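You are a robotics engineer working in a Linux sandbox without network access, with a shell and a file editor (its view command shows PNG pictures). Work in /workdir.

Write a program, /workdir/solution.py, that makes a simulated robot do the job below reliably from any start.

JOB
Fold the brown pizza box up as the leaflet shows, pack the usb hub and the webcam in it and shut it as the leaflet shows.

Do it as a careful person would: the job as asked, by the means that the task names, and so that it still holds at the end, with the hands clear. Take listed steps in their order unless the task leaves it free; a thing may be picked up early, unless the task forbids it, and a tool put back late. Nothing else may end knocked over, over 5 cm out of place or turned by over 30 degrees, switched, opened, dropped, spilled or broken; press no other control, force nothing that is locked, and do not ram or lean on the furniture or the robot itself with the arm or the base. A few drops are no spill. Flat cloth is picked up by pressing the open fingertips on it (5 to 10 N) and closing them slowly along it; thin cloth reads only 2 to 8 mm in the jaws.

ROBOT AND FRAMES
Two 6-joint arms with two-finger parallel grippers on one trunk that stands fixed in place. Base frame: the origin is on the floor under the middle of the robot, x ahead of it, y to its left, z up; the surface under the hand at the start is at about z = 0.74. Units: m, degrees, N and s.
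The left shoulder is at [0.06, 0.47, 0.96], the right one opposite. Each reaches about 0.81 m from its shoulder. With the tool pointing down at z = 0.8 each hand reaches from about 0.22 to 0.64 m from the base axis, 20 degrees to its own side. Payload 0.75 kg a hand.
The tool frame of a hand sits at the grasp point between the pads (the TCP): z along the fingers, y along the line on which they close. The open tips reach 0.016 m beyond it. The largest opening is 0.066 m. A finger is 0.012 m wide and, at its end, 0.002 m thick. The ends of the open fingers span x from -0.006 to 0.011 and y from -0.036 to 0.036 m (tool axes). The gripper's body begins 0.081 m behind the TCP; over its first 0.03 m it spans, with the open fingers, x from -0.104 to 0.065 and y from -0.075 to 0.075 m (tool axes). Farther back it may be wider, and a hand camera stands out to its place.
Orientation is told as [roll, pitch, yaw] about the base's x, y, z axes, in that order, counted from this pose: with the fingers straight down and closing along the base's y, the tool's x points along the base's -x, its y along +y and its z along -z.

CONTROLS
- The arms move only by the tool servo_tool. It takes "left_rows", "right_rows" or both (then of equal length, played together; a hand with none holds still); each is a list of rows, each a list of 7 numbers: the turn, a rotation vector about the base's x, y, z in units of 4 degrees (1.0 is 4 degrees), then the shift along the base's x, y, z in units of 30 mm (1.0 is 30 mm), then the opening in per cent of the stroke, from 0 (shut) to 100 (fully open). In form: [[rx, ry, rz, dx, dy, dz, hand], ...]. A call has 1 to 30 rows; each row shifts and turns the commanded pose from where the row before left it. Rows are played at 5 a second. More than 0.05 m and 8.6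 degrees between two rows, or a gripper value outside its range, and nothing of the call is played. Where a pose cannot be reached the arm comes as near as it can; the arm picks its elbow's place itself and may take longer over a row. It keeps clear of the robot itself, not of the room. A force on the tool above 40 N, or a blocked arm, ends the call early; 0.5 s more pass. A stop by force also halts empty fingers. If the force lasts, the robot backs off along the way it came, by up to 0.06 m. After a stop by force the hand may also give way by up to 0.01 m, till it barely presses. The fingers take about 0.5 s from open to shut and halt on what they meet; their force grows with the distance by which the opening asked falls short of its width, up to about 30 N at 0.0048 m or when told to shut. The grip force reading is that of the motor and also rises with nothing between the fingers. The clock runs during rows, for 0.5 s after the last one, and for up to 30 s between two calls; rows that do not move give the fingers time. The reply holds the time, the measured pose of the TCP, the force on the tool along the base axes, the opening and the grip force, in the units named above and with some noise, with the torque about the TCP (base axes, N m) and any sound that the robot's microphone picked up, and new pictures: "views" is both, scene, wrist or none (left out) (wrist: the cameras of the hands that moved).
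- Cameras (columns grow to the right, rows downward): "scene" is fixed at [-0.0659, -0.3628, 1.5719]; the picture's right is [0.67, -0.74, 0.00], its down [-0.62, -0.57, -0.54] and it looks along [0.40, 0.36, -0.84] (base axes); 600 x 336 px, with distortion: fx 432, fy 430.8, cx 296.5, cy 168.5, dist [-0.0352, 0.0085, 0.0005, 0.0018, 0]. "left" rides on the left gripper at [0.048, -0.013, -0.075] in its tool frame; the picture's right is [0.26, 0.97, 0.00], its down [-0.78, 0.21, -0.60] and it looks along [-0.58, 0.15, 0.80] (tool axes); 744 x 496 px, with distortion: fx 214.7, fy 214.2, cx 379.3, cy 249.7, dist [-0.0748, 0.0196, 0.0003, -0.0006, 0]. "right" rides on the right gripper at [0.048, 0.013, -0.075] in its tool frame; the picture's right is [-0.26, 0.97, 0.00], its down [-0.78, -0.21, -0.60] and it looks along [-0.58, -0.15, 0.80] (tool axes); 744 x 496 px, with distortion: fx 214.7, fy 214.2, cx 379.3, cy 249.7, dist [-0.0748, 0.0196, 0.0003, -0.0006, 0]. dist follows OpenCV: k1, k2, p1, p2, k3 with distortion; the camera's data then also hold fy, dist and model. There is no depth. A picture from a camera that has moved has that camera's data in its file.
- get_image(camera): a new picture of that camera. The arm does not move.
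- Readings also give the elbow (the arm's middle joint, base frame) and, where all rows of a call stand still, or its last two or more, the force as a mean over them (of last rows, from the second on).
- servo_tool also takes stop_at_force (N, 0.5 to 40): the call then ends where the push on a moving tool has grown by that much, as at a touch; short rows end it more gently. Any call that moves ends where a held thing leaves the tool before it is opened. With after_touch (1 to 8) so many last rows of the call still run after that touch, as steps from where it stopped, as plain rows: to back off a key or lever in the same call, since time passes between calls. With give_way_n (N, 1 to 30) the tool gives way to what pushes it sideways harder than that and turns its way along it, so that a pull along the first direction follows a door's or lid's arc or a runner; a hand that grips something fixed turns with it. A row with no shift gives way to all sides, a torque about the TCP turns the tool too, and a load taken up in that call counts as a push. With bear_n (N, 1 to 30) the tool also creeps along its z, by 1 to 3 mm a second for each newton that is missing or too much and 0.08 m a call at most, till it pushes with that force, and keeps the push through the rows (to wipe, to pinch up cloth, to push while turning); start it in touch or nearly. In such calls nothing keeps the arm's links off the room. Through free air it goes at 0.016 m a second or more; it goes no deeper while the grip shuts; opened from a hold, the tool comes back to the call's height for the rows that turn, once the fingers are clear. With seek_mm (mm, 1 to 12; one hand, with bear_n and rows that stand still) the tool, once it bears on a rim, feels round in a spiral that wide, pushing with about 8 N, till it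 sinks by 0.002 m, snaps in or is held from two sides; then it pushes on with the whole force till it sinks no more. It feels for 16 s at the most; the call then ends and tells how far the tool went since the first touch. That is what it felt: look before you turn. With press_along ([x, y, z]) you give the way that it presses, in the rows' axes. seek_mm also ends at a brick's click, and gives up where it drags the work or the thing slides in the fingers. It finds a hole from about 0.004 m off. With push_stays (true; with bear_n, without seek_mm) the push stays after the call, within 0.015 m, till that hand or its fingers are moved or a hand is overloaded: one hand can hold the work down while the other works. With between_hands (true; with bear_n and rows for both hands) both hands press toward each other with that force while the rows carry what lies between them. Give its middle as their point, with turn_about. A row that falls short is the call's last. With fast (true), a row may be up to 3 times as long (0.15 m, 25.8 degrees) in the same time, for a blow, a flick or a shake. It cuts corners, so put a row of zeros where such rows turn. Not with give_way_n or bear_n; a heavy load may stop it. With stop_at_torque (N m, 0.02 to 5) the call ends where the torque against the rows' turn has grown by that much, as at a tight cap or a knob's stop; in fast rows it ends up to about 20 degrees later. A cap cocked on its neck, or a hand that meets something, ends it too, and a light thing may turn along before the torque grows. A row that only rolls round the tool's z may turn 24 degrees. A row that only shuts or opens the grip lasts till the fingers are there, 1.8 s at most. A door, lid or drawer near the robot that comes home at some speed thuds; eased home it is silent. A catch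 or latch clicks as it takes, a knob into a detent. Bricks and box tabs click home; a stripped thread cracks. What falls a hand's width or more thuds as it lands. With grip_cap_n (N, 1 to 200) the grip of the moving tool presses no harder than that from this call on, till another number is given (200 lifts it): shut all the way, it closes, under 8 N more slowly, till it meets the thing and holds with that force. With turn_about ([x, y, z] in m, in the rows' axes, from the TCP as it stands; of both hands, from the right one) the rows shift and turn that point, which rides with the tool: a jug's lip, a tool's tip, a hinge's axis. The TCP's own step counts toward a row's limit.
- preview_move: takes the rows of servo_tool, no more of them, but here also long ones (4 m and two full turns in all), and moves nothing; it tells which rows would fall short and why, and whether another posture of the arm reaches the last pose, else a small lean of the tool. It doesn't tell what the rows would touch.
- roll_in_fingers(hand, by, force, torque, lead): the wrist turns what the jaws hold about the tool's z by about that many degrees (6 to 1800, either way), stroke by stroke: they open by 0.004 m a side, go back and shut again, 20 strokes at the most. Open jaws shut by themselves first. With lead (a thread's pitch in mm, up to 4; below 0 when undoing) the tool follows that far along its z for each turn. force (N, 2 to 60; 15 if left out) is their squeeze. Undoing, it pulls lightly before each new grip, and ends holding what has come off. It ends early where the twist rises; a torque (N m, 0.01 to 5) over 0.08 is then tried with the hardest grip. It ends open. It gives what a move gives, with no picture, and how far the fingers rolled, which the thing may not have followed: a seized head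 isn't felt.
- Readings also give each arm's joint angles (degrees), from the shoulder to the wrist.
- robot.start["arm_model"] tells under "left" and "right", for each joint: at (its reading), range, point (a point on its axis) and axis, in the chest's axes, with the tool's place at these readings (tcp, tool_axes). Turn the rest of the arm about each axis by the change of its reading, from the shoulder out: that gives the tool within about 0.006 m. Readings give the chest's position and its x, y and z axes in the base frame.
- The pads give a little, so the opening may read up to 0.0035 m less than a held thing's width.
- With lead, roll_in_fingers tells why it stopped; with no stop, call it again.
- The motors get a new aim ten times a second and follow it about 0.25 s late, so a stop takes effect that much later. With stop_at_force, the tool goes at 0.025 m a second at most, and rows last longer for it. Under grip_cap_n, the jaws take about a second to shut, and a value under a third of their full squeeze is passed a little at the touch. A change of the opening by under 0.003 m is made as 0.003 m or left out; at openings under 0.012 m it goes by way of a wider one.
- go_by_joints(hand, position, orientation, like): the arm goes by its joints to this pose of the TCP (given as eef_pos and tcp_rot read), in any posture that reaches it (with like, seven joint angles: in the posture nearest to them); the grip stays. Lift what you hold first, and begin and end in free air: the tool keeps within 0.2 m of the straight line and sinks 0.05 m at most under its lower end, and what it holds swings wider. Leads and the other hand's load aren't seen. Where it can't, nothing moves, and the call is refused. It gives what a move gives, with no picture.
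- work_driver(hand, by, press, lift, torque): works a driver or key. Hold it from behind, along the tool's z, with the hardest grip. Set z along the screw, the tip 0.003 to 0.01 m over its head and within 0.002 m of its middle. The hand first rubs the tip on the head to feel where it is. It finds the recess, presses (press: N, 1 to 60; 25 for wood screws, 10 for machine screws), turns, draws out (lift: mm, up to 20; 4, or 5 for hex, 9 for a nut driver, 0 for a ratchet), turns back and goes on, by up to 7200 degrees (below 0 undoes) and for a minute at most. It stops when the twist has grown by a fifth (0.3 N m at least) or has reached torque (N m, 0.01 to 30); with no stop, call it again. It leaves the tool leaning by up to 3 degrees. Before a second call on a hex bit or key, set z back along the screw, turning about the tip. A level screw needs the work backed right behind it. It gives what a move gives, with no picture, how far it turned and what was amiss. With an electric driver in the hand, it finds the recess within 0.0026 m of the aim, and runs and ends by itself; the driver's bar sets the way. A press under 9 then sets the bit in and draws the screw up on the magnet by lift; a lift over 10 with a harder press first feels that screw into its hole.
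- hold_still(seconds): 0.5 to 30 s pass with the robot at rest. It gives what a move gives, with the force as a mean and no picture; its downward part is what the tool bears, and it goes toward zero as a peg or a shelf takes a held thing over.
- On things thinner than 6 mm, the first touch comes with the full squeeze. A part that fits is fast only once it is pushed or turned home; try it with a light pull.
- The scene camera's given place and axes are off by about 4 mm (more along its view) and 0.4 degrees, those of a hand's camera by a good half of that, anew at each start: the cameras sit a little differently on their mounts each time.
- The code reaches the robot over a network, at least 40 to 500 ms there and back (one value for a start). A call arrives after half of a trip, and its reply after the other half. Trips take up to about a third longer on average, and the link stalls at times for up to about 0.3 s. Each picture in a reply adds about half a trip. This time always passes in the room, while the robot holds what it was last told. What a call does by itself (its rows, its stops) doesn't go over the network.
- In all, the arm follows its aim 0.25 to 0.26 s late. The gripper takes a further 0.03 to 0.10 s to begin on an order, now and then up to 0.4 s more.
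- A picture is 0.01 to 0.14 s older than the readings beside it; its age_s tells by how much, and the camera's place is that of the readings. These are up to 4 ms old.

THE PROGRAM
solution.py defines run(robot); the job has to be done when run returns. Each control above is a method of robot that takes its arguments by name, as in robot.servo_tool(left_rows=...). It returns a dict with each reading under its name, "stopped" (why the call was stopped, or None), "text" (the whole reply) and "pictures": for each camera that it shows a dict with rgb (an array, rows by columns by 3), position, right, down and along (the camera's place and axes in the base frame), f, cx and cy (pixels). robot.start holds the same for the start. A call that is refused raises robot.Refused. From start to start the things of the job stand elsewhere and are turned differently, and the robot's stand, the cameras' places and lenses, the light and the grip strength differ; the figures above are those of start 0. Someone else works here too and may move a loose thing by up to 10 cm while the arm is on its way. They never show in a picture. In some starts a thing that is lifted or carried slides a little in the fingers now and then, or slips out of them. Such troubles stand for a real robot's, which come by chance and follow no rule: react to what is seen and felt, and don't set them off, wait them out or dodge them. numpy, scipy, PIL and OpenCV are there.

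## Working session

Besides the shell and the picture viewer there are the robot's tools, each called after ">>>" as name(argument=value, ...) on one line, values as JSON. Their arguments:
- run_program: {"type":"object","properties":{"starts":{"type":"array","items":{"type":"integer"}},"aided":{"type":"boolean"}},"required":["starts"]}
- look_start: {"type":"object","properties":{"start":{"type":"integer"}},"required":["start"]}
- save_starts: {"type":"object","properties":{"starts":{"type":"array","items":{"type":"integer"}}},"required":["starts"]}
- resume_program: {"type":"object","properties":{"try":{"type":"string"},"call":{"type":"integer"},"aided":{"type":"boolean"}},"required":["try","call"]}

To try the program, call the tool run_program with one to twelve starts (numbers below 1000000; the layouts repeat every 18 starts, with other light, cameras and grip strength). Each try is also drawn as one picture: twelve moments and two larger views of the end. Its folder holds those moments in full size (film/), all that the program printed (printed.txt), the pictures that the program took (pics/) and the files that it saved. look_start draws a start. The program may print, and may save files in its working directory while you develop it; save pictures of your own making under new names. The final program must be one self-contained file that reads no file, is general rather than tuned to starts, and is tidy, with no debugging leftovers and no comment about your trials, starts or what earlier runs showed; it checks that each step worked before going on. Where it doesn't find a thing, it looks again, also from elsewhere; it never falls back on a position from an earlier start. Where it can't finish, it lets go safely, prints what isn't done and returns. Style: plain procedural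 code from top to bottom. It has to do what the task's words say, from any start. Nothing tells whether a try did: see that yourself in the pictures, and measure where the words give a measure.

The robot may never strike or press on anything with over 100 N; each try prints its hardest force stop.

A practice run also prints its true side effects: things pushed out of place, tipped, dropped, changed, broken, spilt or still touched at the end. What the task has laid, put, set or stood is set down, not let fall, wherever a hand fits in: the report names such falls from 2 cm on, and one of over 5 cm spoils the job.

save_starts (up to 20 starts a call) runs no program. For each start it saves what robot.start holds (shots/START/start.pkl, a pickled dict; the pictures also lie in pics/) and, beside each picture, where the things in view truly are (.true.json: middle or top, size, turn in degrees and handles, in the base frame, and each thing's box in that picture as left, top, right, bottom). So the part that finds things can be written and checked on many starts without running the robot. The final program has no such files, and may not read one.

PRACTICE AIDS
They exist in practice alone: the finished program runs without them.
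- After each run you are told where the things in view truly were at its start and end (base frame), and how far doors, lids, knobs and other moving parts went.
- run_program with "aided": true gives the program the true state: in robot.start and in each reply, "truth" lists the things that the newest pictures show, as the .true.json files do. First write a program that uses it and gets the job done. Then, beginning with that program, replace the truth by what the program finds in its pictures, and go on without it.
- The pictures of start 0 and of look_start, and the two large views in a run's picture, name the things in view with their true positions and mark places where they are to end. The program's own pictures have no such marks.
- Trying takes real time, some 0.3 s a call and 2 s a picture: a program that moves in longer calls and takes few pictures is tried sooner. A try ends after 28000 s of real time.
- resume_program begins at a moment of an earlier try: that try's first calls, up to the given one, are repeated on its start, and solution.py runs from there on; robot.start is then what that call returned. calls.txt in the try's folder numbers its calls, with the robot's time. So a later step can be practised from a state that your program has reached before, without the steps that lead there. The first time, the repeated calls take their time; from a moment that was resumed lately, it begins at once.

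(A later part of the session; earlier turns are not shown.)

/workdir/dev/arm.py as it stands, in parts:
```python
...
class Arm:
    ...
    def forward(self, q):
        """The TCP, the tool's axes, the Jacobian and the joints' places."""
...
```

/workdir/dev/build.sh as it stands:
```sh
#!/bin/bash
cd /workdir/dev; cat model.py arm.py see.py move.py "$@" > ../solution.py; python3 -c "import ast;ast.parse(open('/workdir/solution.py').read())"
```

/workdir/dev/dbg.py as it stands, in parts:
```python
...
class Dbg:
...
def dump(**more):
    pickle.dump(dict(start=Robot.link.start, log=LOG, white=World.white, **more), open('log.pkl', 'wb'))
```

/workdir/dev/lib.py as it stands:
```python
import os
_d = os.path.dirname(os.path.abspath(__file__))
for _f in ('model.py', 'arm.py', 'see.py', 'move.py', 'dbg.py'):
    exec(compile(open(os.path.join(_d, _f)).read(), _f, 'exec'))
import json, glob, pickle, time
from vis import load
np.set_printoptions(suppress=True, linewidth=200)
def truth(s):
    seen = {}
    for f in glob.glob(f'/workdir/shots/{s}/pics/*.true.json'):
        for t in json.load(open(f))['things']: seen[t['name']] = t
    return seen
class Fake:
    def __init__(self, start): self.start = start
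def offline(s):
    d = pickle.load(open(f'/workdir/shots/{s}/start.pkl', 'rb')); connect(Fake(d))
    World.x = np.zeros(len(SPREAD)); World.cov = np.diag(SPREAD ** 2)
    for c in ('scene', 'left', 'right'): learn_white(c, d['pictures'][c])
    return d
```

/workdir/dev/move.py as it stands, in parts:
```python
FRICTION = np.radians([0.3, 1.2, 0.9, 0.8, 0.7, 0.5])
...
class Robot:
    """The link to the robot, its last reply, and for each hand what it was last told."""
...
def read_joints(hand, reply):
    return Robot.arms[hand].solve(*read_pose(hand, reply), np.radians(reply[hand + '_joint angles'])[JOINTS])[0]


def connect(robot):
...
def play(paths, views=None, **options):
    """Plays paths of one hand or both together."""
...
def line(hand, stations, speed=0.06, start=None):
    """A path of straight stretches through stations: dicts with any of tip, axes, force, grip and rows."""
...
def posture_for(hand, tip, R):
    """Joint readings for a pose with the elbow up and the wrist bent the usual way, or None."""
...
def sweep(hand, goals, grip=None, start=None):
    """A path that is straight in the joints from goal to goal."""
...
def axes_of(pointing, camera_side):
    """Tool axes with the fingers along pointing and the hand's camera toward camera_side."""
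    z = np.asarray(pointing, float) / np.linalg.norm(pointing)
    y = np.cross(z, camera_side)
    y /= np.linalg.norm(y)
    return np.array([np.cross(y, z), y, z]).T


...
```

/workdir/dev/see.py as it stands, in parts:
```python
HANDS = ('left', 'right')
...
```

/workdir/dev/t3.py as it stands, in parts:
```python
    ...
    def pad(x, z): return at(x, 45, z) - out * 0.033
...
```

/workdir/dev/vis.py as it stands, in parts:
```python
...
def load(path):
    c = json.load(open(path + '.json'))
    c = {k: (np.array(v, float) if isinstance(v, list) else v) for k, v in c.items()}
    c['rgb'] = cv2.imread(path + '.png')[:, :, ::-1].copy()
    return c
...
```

>>> run_program(starts=[12], aided=true)

```text
start 12: the program crashed; ended at 36 s after 20 calls; force stops 0; side effects: kit is still touched; picture: runs/005_start12/film.png
truly, at the start (base frame, m): brown pizza box middle [0.358, 0.087, 0.741], turned -5.0 degrees; usb hub middle [0.35, -0.286, 0.748], turned -26.0 degrees; brown pizza box inside top [0.358, 0.088, 0.743], turned -5.0 degrees; webcam middle [0.286, -0.18, 0.749], turned -42.0 degrees; brown pizza box front wall middle [0.349, -0.02, 0.741], turned to -0.0 degrees (shut 90.0, open 0.0); brown pizza box left side middle [0.251, 0.096, 0.741], turned to -0.0 degrees (shut 90.0, open 0.0); brown pizza box wall top middle [0.346, -0.049, 0.741], turned to -0.0 degrees (shut 90.0, open 0.0); brown pizza box right side middle [0.465, 0.077, 0.741], turned to -0.0 degrees (shut 90.0, open 0.0); brown pizza box left front ear middle [0.242, -0.011, 0.741], turned to -0.0 degrees (shut 90.0, open 0.0); brown pizza box inner wall middle [0.344, -0.077, 0.741], turned to -0.0 degrees (shut 90.0, open 0.0); brown pizza box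 back wall middle [0.368, 0.194, 0.741], turned to -0.0 degrees (shut 90.0, open 0.0); brown pizza box right front ear middle [0.455, -0.03, 0.741], turned to -0.0 degrees (shut 90.0, open 0.0); brown pizza box left back ear middle [0.261, 0.202, 0.741], turned to 0.0 degrees (shut 90.0, open 0.0); brown pizza box right back ear middle [0.474, 0.184, 0.741], turned to 0.0 degrees (shut 90.0, open 0.0); hard disk middle [0.405, -0.398, 0.789], turned -90.0 degrees; leaflet middle [0.625, 0.015, 0.873], turned -89.0 degrees
truly, at the end (base frame, m): brown pizza box middle [0.354, 0.089, 0.741], turned -3.0 degrees; usb hub middle [0.35, -0.286, 0.748], turned -26.0 degrees; brown pizza box inside top [0.354, 0.09, 0.743], turned -3.0 degrees; webcam middle [0.286, -0.18, 0.749], turned -42.0 degrees; brown pizza box right side middle [0.461, 0.083, 0.742], turned to 0.1 degrees (shut 90.0, open 0.0); brown pizza box right back ear middle [0.466, 0.19, 0.742], turned to 0.0 degrees (shut 90.0, open 0.0); brown pizza box front wall middle [0.348, -0.019, 0.741], turned to 0.0 degrees (shut 90.0, open 0.0); brown pizza box left side middle [0.246, 0.094, 0.741], turned to 0.0 degrees (shut 90.0, open 0.0); brown pizza box wall top middle [0.347, -0.047, 0.742], turned to -0.0 degrees (shut 90.0, open 0.0); brown pizza box back wall middle [0.359, 0.196, 0.741], turned to 0.1 degrees (shut 90.0, open 0.0); brown pizza box left front ear middle [0.241, -0.013, 0.742], turned to 0.0 degrees (shut 90.0, open 0.0); brown pizza box inner wall middle [0.345, -0.076, 0.742], turned to -0.0 degrees (shut 90.0, open 0.0); brown pizza box right front ear middle [0.455, -0.024, 0.742], turned to 0.0 degrees (shut 90.0, open 0.0); brown pizza box left back ear middle [0.252, 0.201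, 0.742], turned to 0.0 degrees (shut 90.0, open 0.0); brown pizza box right lid wing middle [0.461, 0.296, 0.742], turned to 0.0 degrees (shut 90.0, open 0.0); brown pizza box lid middle [0.364, 0.298, 0.742], turned to -0.0 degrees (shut 90.0, open 0.0)
truly, parts that move: brown pizza box front wall turns from 90 (shut) to 0 (open) degrees: -0 at the start, -0 to -0 on the way, 0 at the end; brown pizza box left side turns from 90 (shut) to 0 (open) degrees: -0 at the start, -0 to -0 on the way, 0 at the end; brown pizza box wall top turns from 90 (shut) to 0 (open) degrees: -0 at the start, -0 to -0 on the way, -0 at the end; brown pizza box right side turns from 90 (shut) to 0 (open) degrees: -0 at the start, -0 to 11.3 on the way, 0.1 at the end; brown pizza box left front ear turns from 90 (shut) to 0 (open) degrees: -0 at the start, -0 to -0 on the way, 0 at the end; brown pizza box inner wall turns from 90 (shut) to 0 (open) degrees: -0 at the start, -0 to -0 on the way, -0 at the end; brown pizza box back wall turns from 90 (shut) to 0 (open) degrees: -0 at the start, -0 to 0.1 on the way, 0.1 at the end; brown pizza box right front ear turns from 90 (shut) to 0 (open) degrees: -0 at the start, -0 to -0 on the way, 0 at the end
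-7 4 3) w 66.1 q (29 48 74 38 58 -86) 
  look 7 ['left'] agree 120/409 box (358.9 85.7 -5.2) {} TRUE {'box': (0.358, 0.086, 0.741, -5.0, 0)}
 27.4s l tip (101.2 47.0 11.8) miss (-7.2 2.0 -5.5) F (3 -1 3) w 66.1 q (29 49 76 38 57 -87) 
 28.2s l tip (110.1 46.7 19.9) miss (1.7 1.7 2.6) F (-10 4 2) w 66.1 q (29 49 74 37 59 -86) 
 29.0s l tip (106.5 43.8 13.9) miss (-1.9 -1.3 -3.4) F (4 -1 2) w 66.1 q (29 49 75 38 57 -87) 
 30.0s l tip (111.1 42.5 7.8) miss (2.7 -2.5 0.5) F (-14 6 8) w 65.5 q (29 51 74 38 57 -87) 
  look 8 ['left'] agree 109/411 box (358.9 85.8 -5.2) {} TRUE {'box': (0.358, 0.086, 0.741, -5.0, 0)}
 31.8s l tip (96.6 48.6 9.8) miss (-3.4 3.6 2.5) F (19 -7 -4) w 66.1 q (29 49 78 39 56 -89) 
  look 9 ['left'] agree 119/431 box (358.4 85.8 -4.8) {'side+': 1} TRUE {'box': (0.357, 0.087, 0.741, -5.0, 0), 'side+': 1.2}
 33.4s l tip (91.6 54.3 19.9) miss (-7.0 9.0 1.4) F (16 -8 -7) w 66.1 q (29 47 78 37 59 -87) 
  look 10 ['left'] agree 128/443 box (355.1 85.9 -3.1) {'side+': 11, 'bear+': 1} TRUE {'box': (0.354, 0.089, 0.741, -3.0, 0), 'side+': 11.3}
 35.7s l tip (79.5 43.3 41.0) miss (-6.5 -2.9 4.7) F (10 -6 -5) w 66.1 q (30 42 84 39 56 -87) 
  look 11 ['left'] agree 119/433 box (355.0 86.6 -3.0) {} TRUE {'box': (0.354, 0.089, 0.741, -3.0, 0)}
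Traceback (most recent call last):
  File "solution.py", line 723, in run
    main(robot)
    ~~~~^^^^^^^
  File "solution.py", line 749, in main
    play({'left': line('left', [dict(tip=arc(30, 5)), dict(tip=arc(45, 8), force=push / 2)], speed=0.02, start=(Robot.aim['left'], push, 100))}, views='wrist'); peek('left', 'right')
                                                                                                                                                                 ~~~~^^^^^^^^^^^^^^^^^
  File "solution.py", line 719, in peek
    look(h)
    ~~~~^^^
  File "solution.py", line 601, in look
    views.append(prepare(name, reply))
                 ~~~~~~~^^^^^^^^^^^^^
  File "solution.py", line 268, in prepare
    p, R = read_pose(name, reply)
           ~~~~~~~~~^^^^^^^^^^^^^
  File "solution.py", line 452, in read_pose
    return np.array(reply[hand + '_eef_pos'], float), from_angles(*reply[hand + '_tcp_rot'])
                    ~~~~~^^^^^^^^^^^^^^^^^^^
KeyError: 'right_eef_pos'
```

```bash
cd /workdir; head -24 runs/005_start12/printed.txt; cat > dev/tile.py <<'EOF'
import sys, cv2, numpy as np
# tile.py cols width files...
cols, w = int(sys.argv[1]), int(sys.argv[2]); ims = []
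for f in sys.argv[3:]:
    im = cv2.imread(f)
    if im is None: continue
    if not f.endswith('.jpg'): im = np.clip(im * 1.5, 0, 255).astype(np.uint8)
    if 'left' in f or 'right' in f: im = cv2.rotate(im, cv2.ROTATE_180)
    im = cv2.resize(im, (w, int(w * im.shape[0] / im.shape[1])), interpolation=cv2.INTER_AREA if w < im.shape[1] else cv2.INTER_CUBIC)
    cv2.putText(im, f.split('/')[-1][:-4], (5, 18), 0, 0.6, (0, 255, 255), 2); ims.append(im)
h = max(i.shape[0] for i in ims); ims = [np.pad(i, ((0, h - i.shape[0]), (0, 0), (0, 0))) for i in ims]
ims += [ims[0] * 0] * (-len(ims) % cols)
cv2.imwrite('/workdir/my/a.png', np.vstack([np.hstack(ims[i:i + cols]) for i in range(0, len(ims), cols)]))
EOF
python3 dev/tile.py 2 744 runs/005_start12/v00[689]* runs/005_start12/v010*
```

```text
  look 1 ['scene'] agree 264/731 box (358.0 83.4 -5.3) {} TRUE {'box': (0.358, 0.087, 0.741, -5.0, 0)}
  look 2 ['left'] agree 327/684 box (358.4 84.3 -5.3) {} TRUE {'box': (0.358, 0.087, 0.741, -5.0, 0)}
  look 3 ['right'] agree 202/435 box (359.1 84.4 -5.2) {} TRUE {'box': (0.358, 0.087, 0.741, -5.0, 0)}
  6.1s l tip (101.3 61.9 103.0) miss (-3.7 1.9 -7.0) F (2 -1 2) w 66.1 q (27 39 75 36 68 -80) 
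  look 4 ['left'] agree 184/424 box (358.4 84.3 -5.2) {} TRUE {'box': (0.358, 0.087, 0.741, -5.0, 0)}
 10.2s r tip (-13.5 -25.9 70.5) miss (-3.5 -0.9 -9.5) F (-5 -8 2) w 66.1 q (56 41 83 37 30 -61) 
  look 5 ['right'] agree 212/511 box (358.8 85.8 -5.2) {} TRUE {'box': (0.358, 0.087, 0.741, -5.0, 0)}
 12.2s r tip (-10.4 -19.7 19.4) miss (-0.4 0.3 -0.6) F (-5 -8 3) w 66.1 q (56 47 81 41 25 -65) 
  look 6 ['right'] agree 164/532 box (358.9 85.8 -5.2) {} TRUE {'box': (0.358, 0.087, 0.741, -5.0, 0)}
 13.3s r tip (-13.4 -24.7 10.1) miss (-3.4 -4.7 -4.9) F (1 2 4) w 66.1 q (56 48 83 43 24 -68) 
 14.3s r tip (-9.1 -17.4 17.4) miss (0.9 2.6 2.4) F (-6 -9 3) w 66.1 q (56 48 80 40 26 -65) 
 15.1s r tip (-9.0 -23.1 11.1) miss (1.0 -3.1 -3.9) F (6 10 -7) w 66.1 q (56 48 82 44 24 -68) 
 16.9s r tip (-7.7 -15.2 8.5) miss (2.3 4.8 5.5) F (-4 -7 4) w 66.1 q (56 49 81 45 23 -69) 
[-4.76, -6.79, 4.1]
 18.6s r tip (-7.5 -15.4 7.4) miss (2.5 4.6 4.4) F (-1 -2 13) w 66.1 q (56 49 80 45 24 -68) 
[-1.44, -1.59, 13.76]
 20.4s r tip (-7.3 -15.7 7.3) miss (2.7 4.3 4.3) F (5 8 26) w 66.1 q (56 49 80 45 24 -68) 
[5.46, 7.0, 24.1]
 22.2s r tip (-7.3 -16.3 7.0) miss (2.7 3.7 4.0) F (6 10 36) w 66.1 q (56 49 81 45 24 -69) 
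[5.81, 10.04, 35.48]
 24.2s r tip (-7.5 -16.2 7.0) miss (2.5 3.8 4.0) F (3 4 26) w 66.1 q (56 49 81 45 24 -69) 
[3.8, 4.99, 25.16]
 26.2s l tip (111.9 42.2 30.6) miss (3.5 -2.9 5.3) F (-7 4 3) w 66.1 q (29 48 74 38 58 -86) 
  look 7 ['left'] agree 120/409 box (358.9 85.7 -5.2) {} TRUE {'box': (0.358, 0.086, 0.741, -5.0, 0)}
```

View /workdir/my/a.png

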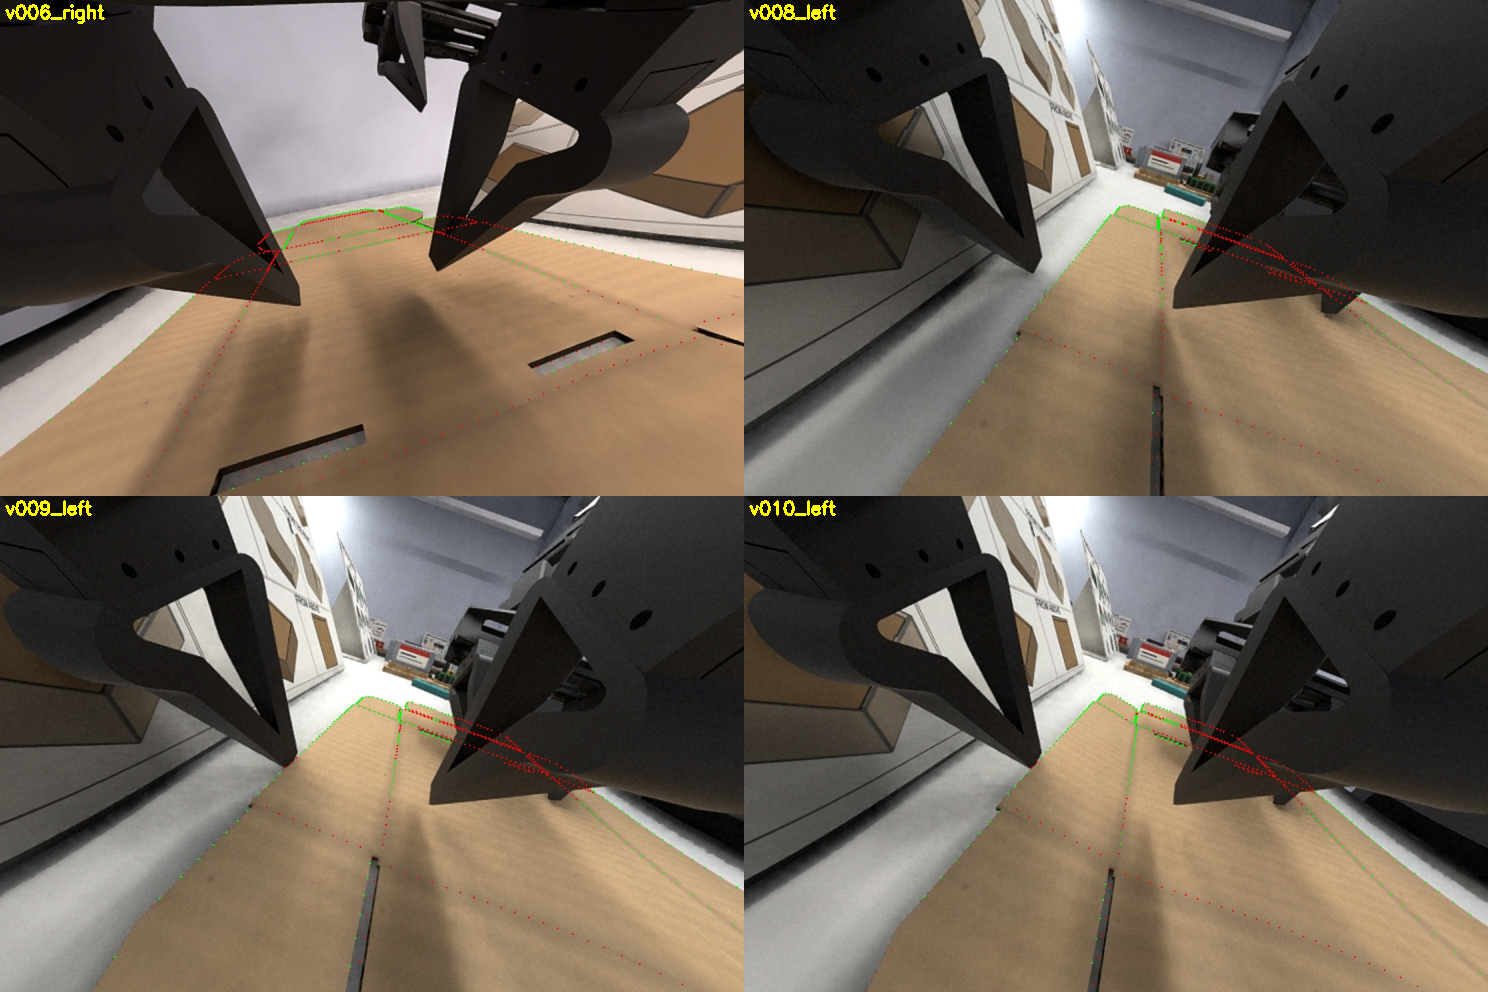

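```bash
cd /workdir; cat > dev/t4.py <<'EOF'

def run(robot):
    connect(robot)
    Dbg.quiet = True
    FRICTION[:] = 0
    rng = np.random.default_rng(1)
    data = []
    poses = [{'left': (np.array([0.45, 0.22, 0.86]), axes_of((-0.14, -0.5, -0.86), (0, 1, 0))), 'right': (np.array([0.33, -0.03, 0.86]), axes_of((0, 0.6, -0.8), (0, -1, 0)))},
             {'left': (np.array([0.32, 0.25, 0.86]), axes_of((0, 0, -1), (-1, 0, 0))), 'right': (np.array([0.36, -0.08, 0.88]), axes_of((0, 0, -1), (-1, 0, 0)))}]
    for P in poses:
        q0 = {h: posture_for(h, *P[h]) for h in HANDS}
        play({h: sweep(h, [q0[h]]) for h in HANDS})
        off = {h: np.zeros(6) for h in HANDS}
        for k in range(60):
            size = rng.choice([0.3, 0.7, 1.5, 2.5]); n = int(rng.choice([1, 3, 8]))
            paths = {}
            for h in HANDS:
                new = np.clip(off[h] + rng.normal(0, size, 6) * [0.6, 0.7, 1, 1.5, 1.5, 1.5], [-4, -4, -4, -8, -8, -8], [4, 3, 4, 8, 8, 8])
                paths[h] = [(q0[h] + np.radians(off[h] + (new - off[h]) * (i + 1) / n), np.zeros(3), 100) for i in range(n)]
                off[h] = new
            play(paths)
            data.append((n, {h: (Robot.aim[h], read_joints(h, Robot.reply)) for h in HANDS}, Robot.reply['clock']))
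            if k % 6 == 5:
                for s in (0.5, 3):
                    Robot.reply = robot.hold_still(seconds=s)
                    data.append((0, {h: (Robot.aim[h], read_joints(h, Robot.reply)) for h in HANDS}, Robot.reply['clock']))
    dump(data=data)
EOF
dev/build.sh dbg.py t4.py
```

```text
(no output)
```

>>> run_program(starts=[9])

```text
start 9: the program ran to its end; ended at 298 s after 162 calls; force stops 0; side effects: none; picture: runs/006_start9/film.png
truly, at the start (base frame, m): brown pizza box middle [0.425, 0.123, 0.741], turned 15.0 degrees; usb hub middle [0.604, -0.237, 0.748], turned -11.0 degrees; brown pizza box inside top [0.425, 0.125, 0.743], turned 15.0 degrees; webcam middle [0.383, -0.26, 0.749], turned 84.0 degrees; memory module middle [0.438, -0.348, 0.769], turned -90.0 degrees; wireless card middle [0.375, -0.37, 0.77], turned -90.0 degrees; brown pizza box left side middle [0.322, 0.095, 0.741], turned to -0.0 degrees (shut 90.0, open 0.0); memory module middle [0.438, -0.392, 0.769], turned -90.0 degrees; brown pizza box left back ear middle [0.294, 0.198, 0.741], turned to 0.0 degrees (shut 90.0, open 0.0); hard disk middle [0.555, -0.348, 0.789], turned -90.0 degrees; brown pizza box left front ear middle [0.35, -0.009, 0.741], turned to -0.0 degrees (shut 90.0, open 0.0); slotted holder middle [0.487, -0.37, 0.754], turned -90.0 degrees; hard disk middle [0.555, -0.392, 0.789], turned -90.0 degrees; brown pizza box inner wall middle [0.468, -0.036, 0.741], turned to -0.0 degrees (shut 90.0, open 0.0); brown pizza box back wall middle [0.397, 0.227, 0.741], turned to -0.0 degrees (shut 90.0, open 0.0); brown pizza box wall top middle [0.461, -0.008, 0.741], turned to -0.0 degrees (shut 90.0, open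 0.0)
truly, at the end (base frame, m): brown pizza box middle [0.425, 0.123, 0.741], turned 15.0 degrees; usb hub middle [0.604, -0.237, 0.748], turned -11.0 degrees; brown pizza box inside top [0.425, 0.125, 0.743], turned 15.0 degrees; webcam middle [0.383, -0.26, 0.749], turned 84.0 degrees; brown pizza box left back ear middle [0.294, 0.198, 0.741], turned to 0.0 degrees (shut 90.0, open 0.0); brown pizza box back wall middle [0.397, 0.227, 0.741], turned to -0.0 degrees (shut 90.0, open 0.0); brown pizza box left lid wing middle [0.276, 0.303, 0.741], turned to 0.0 degrees (shut 90.0, open 0.0); brown pizza box lid middle [0.37, 0.325, 0.741], turned to 0.0 degrees (shut 90.0, open 0.0); brown pizza box left side middle [0.322, 0.095, 0.741], turned to -0.0 degrees (shut 90.0, open 0.0); brown pizza box left front ear middle [0.35, -0.009, 0.741], turned to -0.0 degrees (shut 90.0, open 0.0); brown pizza box inner wall middle [0.468, -0.036, 0.741], turned to -0.0 degrees (shut 90.0, open 0.0); brown pizza box right back ear middle [0.5, 0.254, 0.741], turned to 0.0 degrees (shut 90.0, open 0.0); brown pizza box wall top middle [0.461, -0.008, 0.741], turned to -0.0 degrees (shut 90.0, open 0.0); brown pizza box right lid wing middle [0.462, 0.354, 0.741], turned to 0.0 degrees (shut 90.0, open 0.0); brown pizza box front wall middle [0.453, 0.02, 0.741], turned to -0.0 degrees (shut 90.0, open 0.0); brown pizza box lid flap middle [0.344, 0.419, 0.741], turned to 0.0 degrees (shut 90.0, open 0.0)
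truly, parts that move: brown pizza box left side turns from 90 (shut) to 0 (open) degrees: -0 at the start, -0 to -0 on the way, -0 at the end; brown pizza box left back ear turns from 90 (shut) to 0 (open) degrees: 0 at the start, 0 to 0 on the way, 0 at the end; brown pizza box left front ear turns from 90 (shut) to 0 (open) degrees: -0 at the start, -0 to -0 on the way, -0 at the end; brown pizza box inner wall turns from 90 (shut) to 0 (open) degrees: -0 at the start, -0 to -0 on the way, -0 at the end; brown pizza box back wall turns from 90 (shut) to 0 (open) degrees: -0 at the start, -0 to -0 on the way, -0 at the end; brown pizza box wall top turns from 90 (shut) to 0 (open) degrees: -0 at the start, -0 to -0 on the way, -0 at the end; brown pizza box right back ear turns from 90 (shut) to 0 (open) degrees: 0 at the start, 0 to 0 on the way, 0 at the end; brown pizza box right side turns from 90 (shut) to 0 (open) degrees: -0 at the start, -0 to -0 on the way, -0 at the end
```

```bash
cd /workdir; cat > dev/an7.py <<'EOF'
from lib import *
d=pickle.load(open('runs/006_start9/log.pkl','rb')); D=d['data']
H=150; im=np.full((H*12,1700,3),255,np.uint8)
for a,h in enumerate(HANDS):
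    C=np.degrees([x[1][h][0] for x in D]); Q=np.degrees([x[1][h][1] for x in D]); N=[x[0] for x in D]
    for j in range(6):
        y0=(a*6+j)*H+H//2; cv2.line(im,(0,y0),(1700,y0),(200,200,200)); cv2.putText(im,f'{h} {j}',(0,y0-55),0,0.5,(0,0,0))
        for half in (0,1):
            sl=slice(half*80,half*80+80); m=C[sl,j].mean(); sc=14 if j<3 else 8
            for V,col in ((C,(255,0,0)),(Q,(0,0,255))):
                pts=np.array([(half*850+20+i*10,y0-(v-m)*sc) for i,v in enumerate(V[sl,j])]).astype(np.int32); cv2.polylines(im,[pts],False,col,1,cv2.LINE_AA)
    hold=[i for i in range(len(N)) if N[i]==0]
    print(h,'creep in 0.5 s',np.abs([Q[i]-Q[i-1] for i in hold[::2]]).mean(0).round(3),'next 3 s',np.abs([Q[i]-Q[i-1] for i in hold[1::2]]).mean(0).round(3))
cv2.imwrite('my/a.png',im)
EOF
python3 dev/an7.py
```

```text
left creep in 0.5 s [0.021 0.031 0.037 0.048 0.059 0.046] next 3 s [0.025 0.049 0.072 0.043 0.074 0.064]
right creep in 0.5 s [0.018 0.035 0.069 0.088 0.053 0.097] next 3 s [0.017 0.054 0.08  0.07  0.062 0.081]
```

View /workdir/my/a.png

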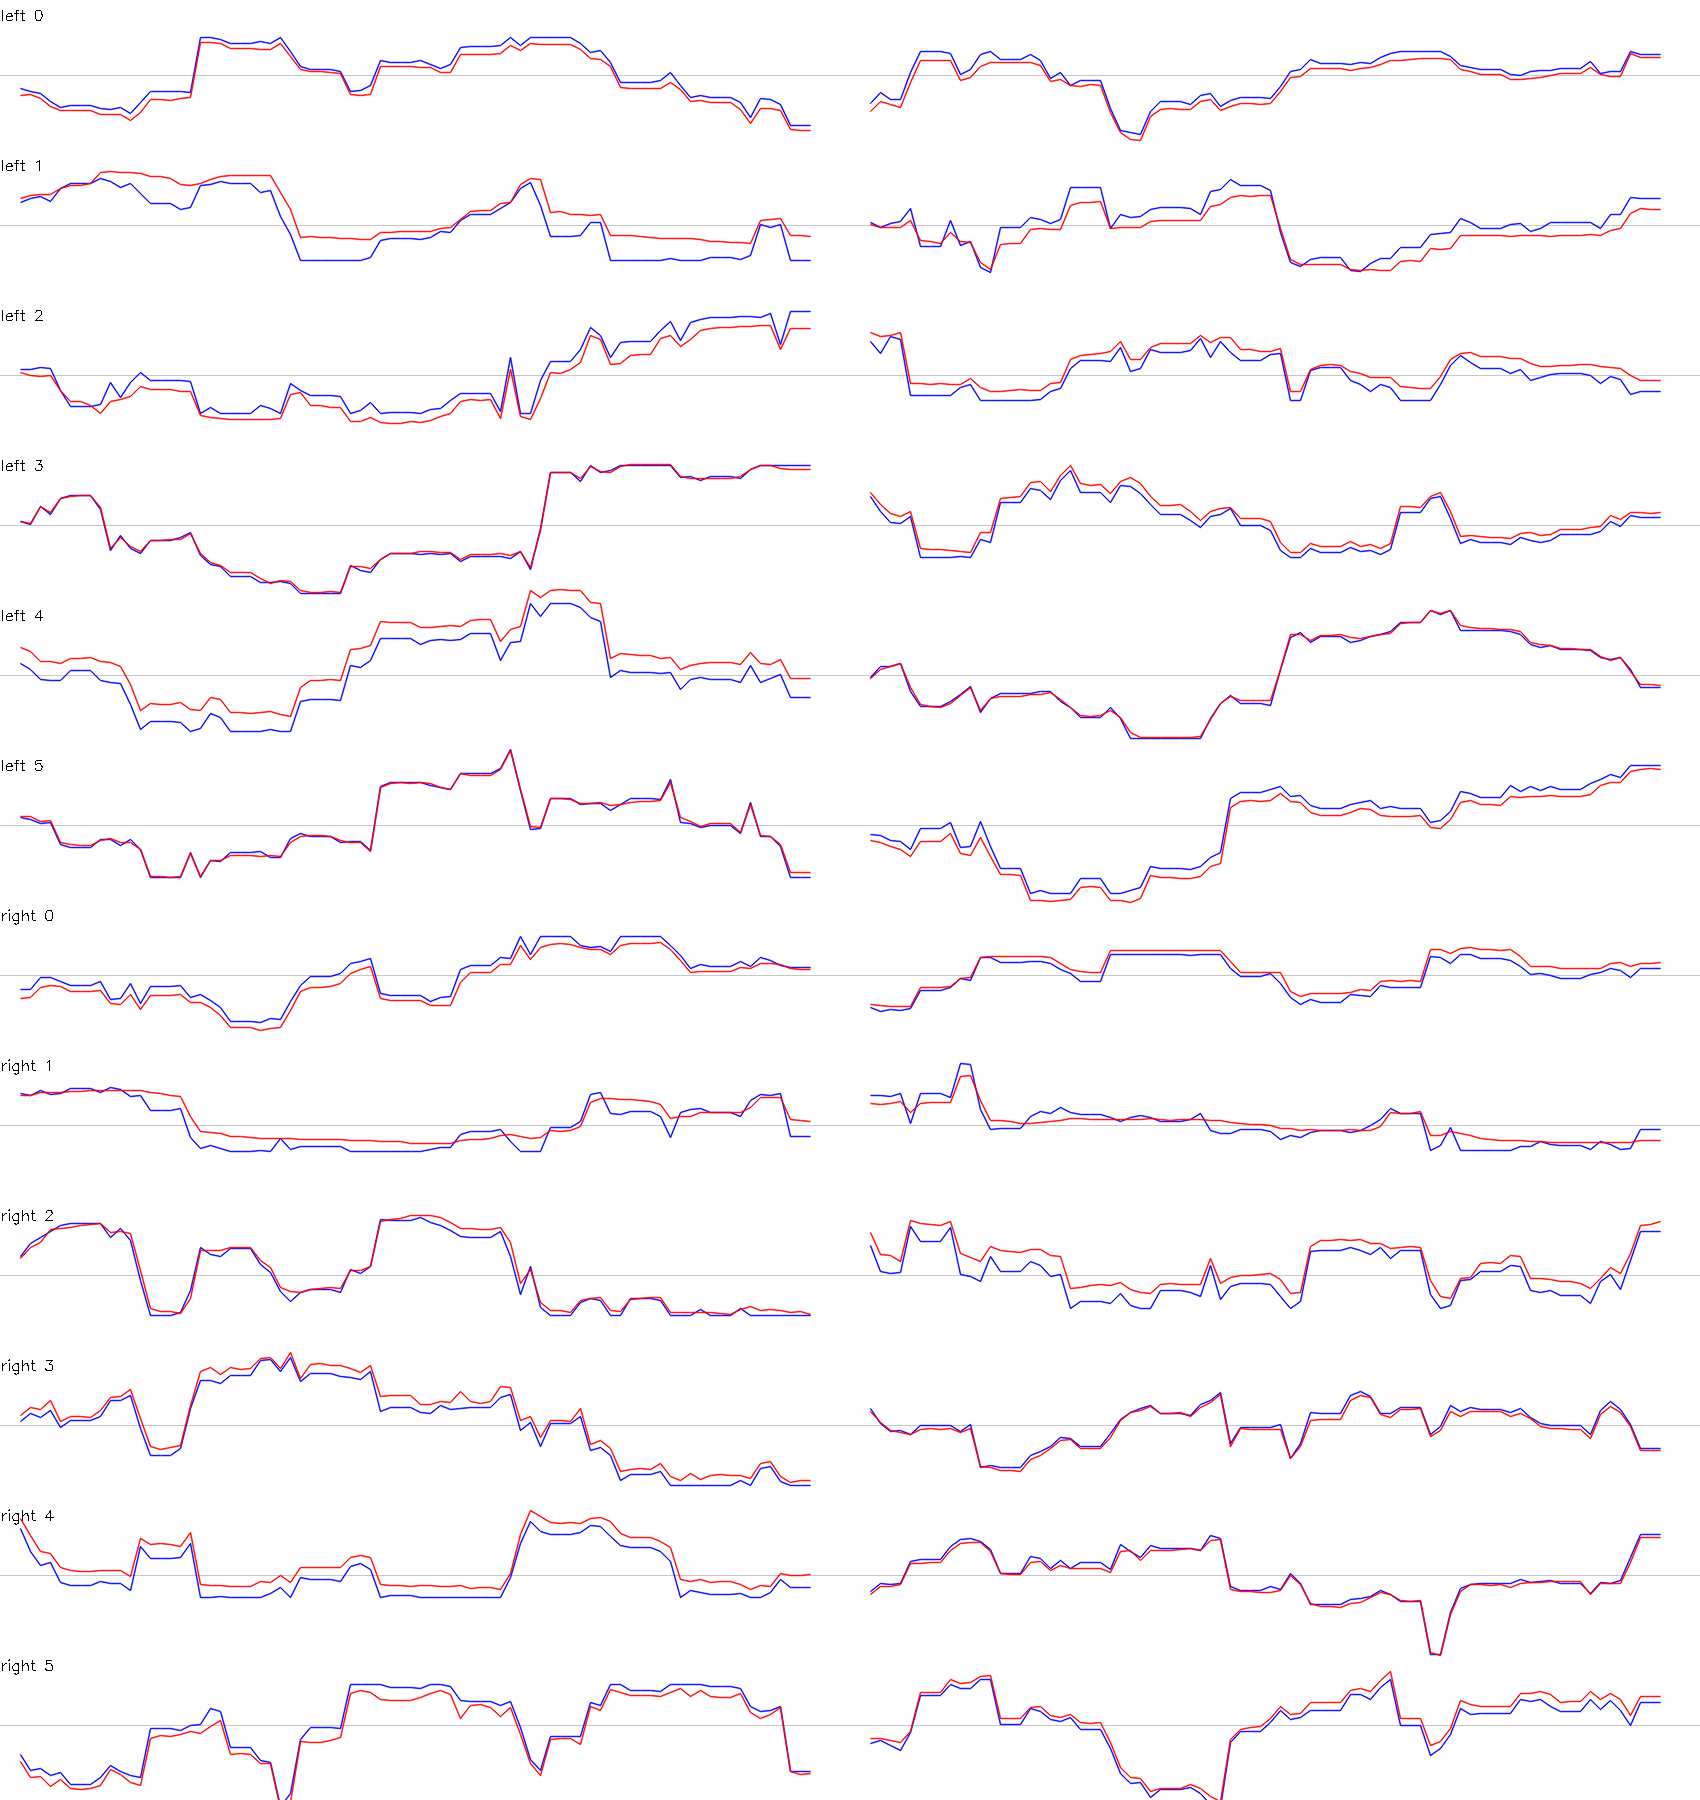

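```bash
cd /workdir; cat > dev/an8.py <<'EOF'
from lib import *
from scipy.optimize import least_squares
d=pickle.load(open('runs/006_start9/log.pkl','rb')); D=d['data']; connect(Fake(d['start']))
for h in HANDS:
  C=np.degrees([x[1][h][0] for x in D]); Q=np.degrees([x[1][h][1] for x in D]); N=np.array([x[0] for x in D])
  for half in (0,1):
    sl=slice(half*80,half*80+80); out=[]
    for j in range(6):
        c,q=C[sl,j],Q[sl,j]
        def res(x): return np.clip(q[:-1],c[1:]+x[0]-abs(x[1]),c[1:]+x[0]+abs(x[1]))-q[1:]
        r=least_squares(res,[np.mean(q-c),0.1]); out.append((r.x[0],abs(r.x[1]),np.std(r.fun)))
    out=np.array(out); print(h,Q[sl].mean(0).round(),'b',out[:,0].round(2),'f',out[:,1].round(2),'res',out[:,2].round(2))
    qm=np.radians(Q[sl].mean(0)); J=Robot.arms[h].forward(qm)[2]; t=J@np.radians(out[:,0]); print('    bias as shift',(t[:3]*1000).round(1),'turn',np.degrees(t[3:]).round(2))
# stiffness from the pressing trial
d=pickle.load(open('runs/005_start12/log.pkl','rb')) if os.path.exists('runs/005_start12/log.pkl') else None
print(d is None)
EOF
python3 dev/an8.py
```

```text
left [ 20.  26.  93.  36.  63. -88.] b [-0.45  1.   -0.63  0.08  2.06 -0.01] f [0.13 0.8  0.35 0.21 0.27 0.26] res [0.08 0.1  0.21 0.15 0.18 0.17]
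    bias as shift [-3.   2.7 -4.1] turn [ 0.07  2.12 -0.59]
left [ 42.   7. 117.  -3.  55.  39.] b [-0.4  -0.42  0.63  0.8   0.07 -1.01] f [0.14 0.65 0.32 0.18 0.21 0.21] res [0.11 0.09 0.14 0.16 0.17 0.21]
    bias as shift [-2.7  2.7 -0.4] turn [-0.26  0.66 -0.17]
right [ 50.  21. 103.  47.  29. -74.] b [-0.45  0.44  0.2   0.86  1.39 -0.91] f [0.19 0.84 0.32 0.19 0.3  0.17] res [0.11 0.08 0.15 0.35 0.22 0.45]
    bias as shift [-2.6 -3.  -5.4] turn [-0.46  1.41  0.61]
right [55. 29. 75. -3. 74. 55.] b [ 0.43  0.08  0.83 -0.31 -0.26  0.75] f [0.19 0.79 0.4  0.15 0.2  0.21] res [0.1  0.11 0.17 0.18 0.18 0.23]
    bias as shift [-3.9 -1.  -4.9] turn [-0.67  0.12 -0.24]
True
```

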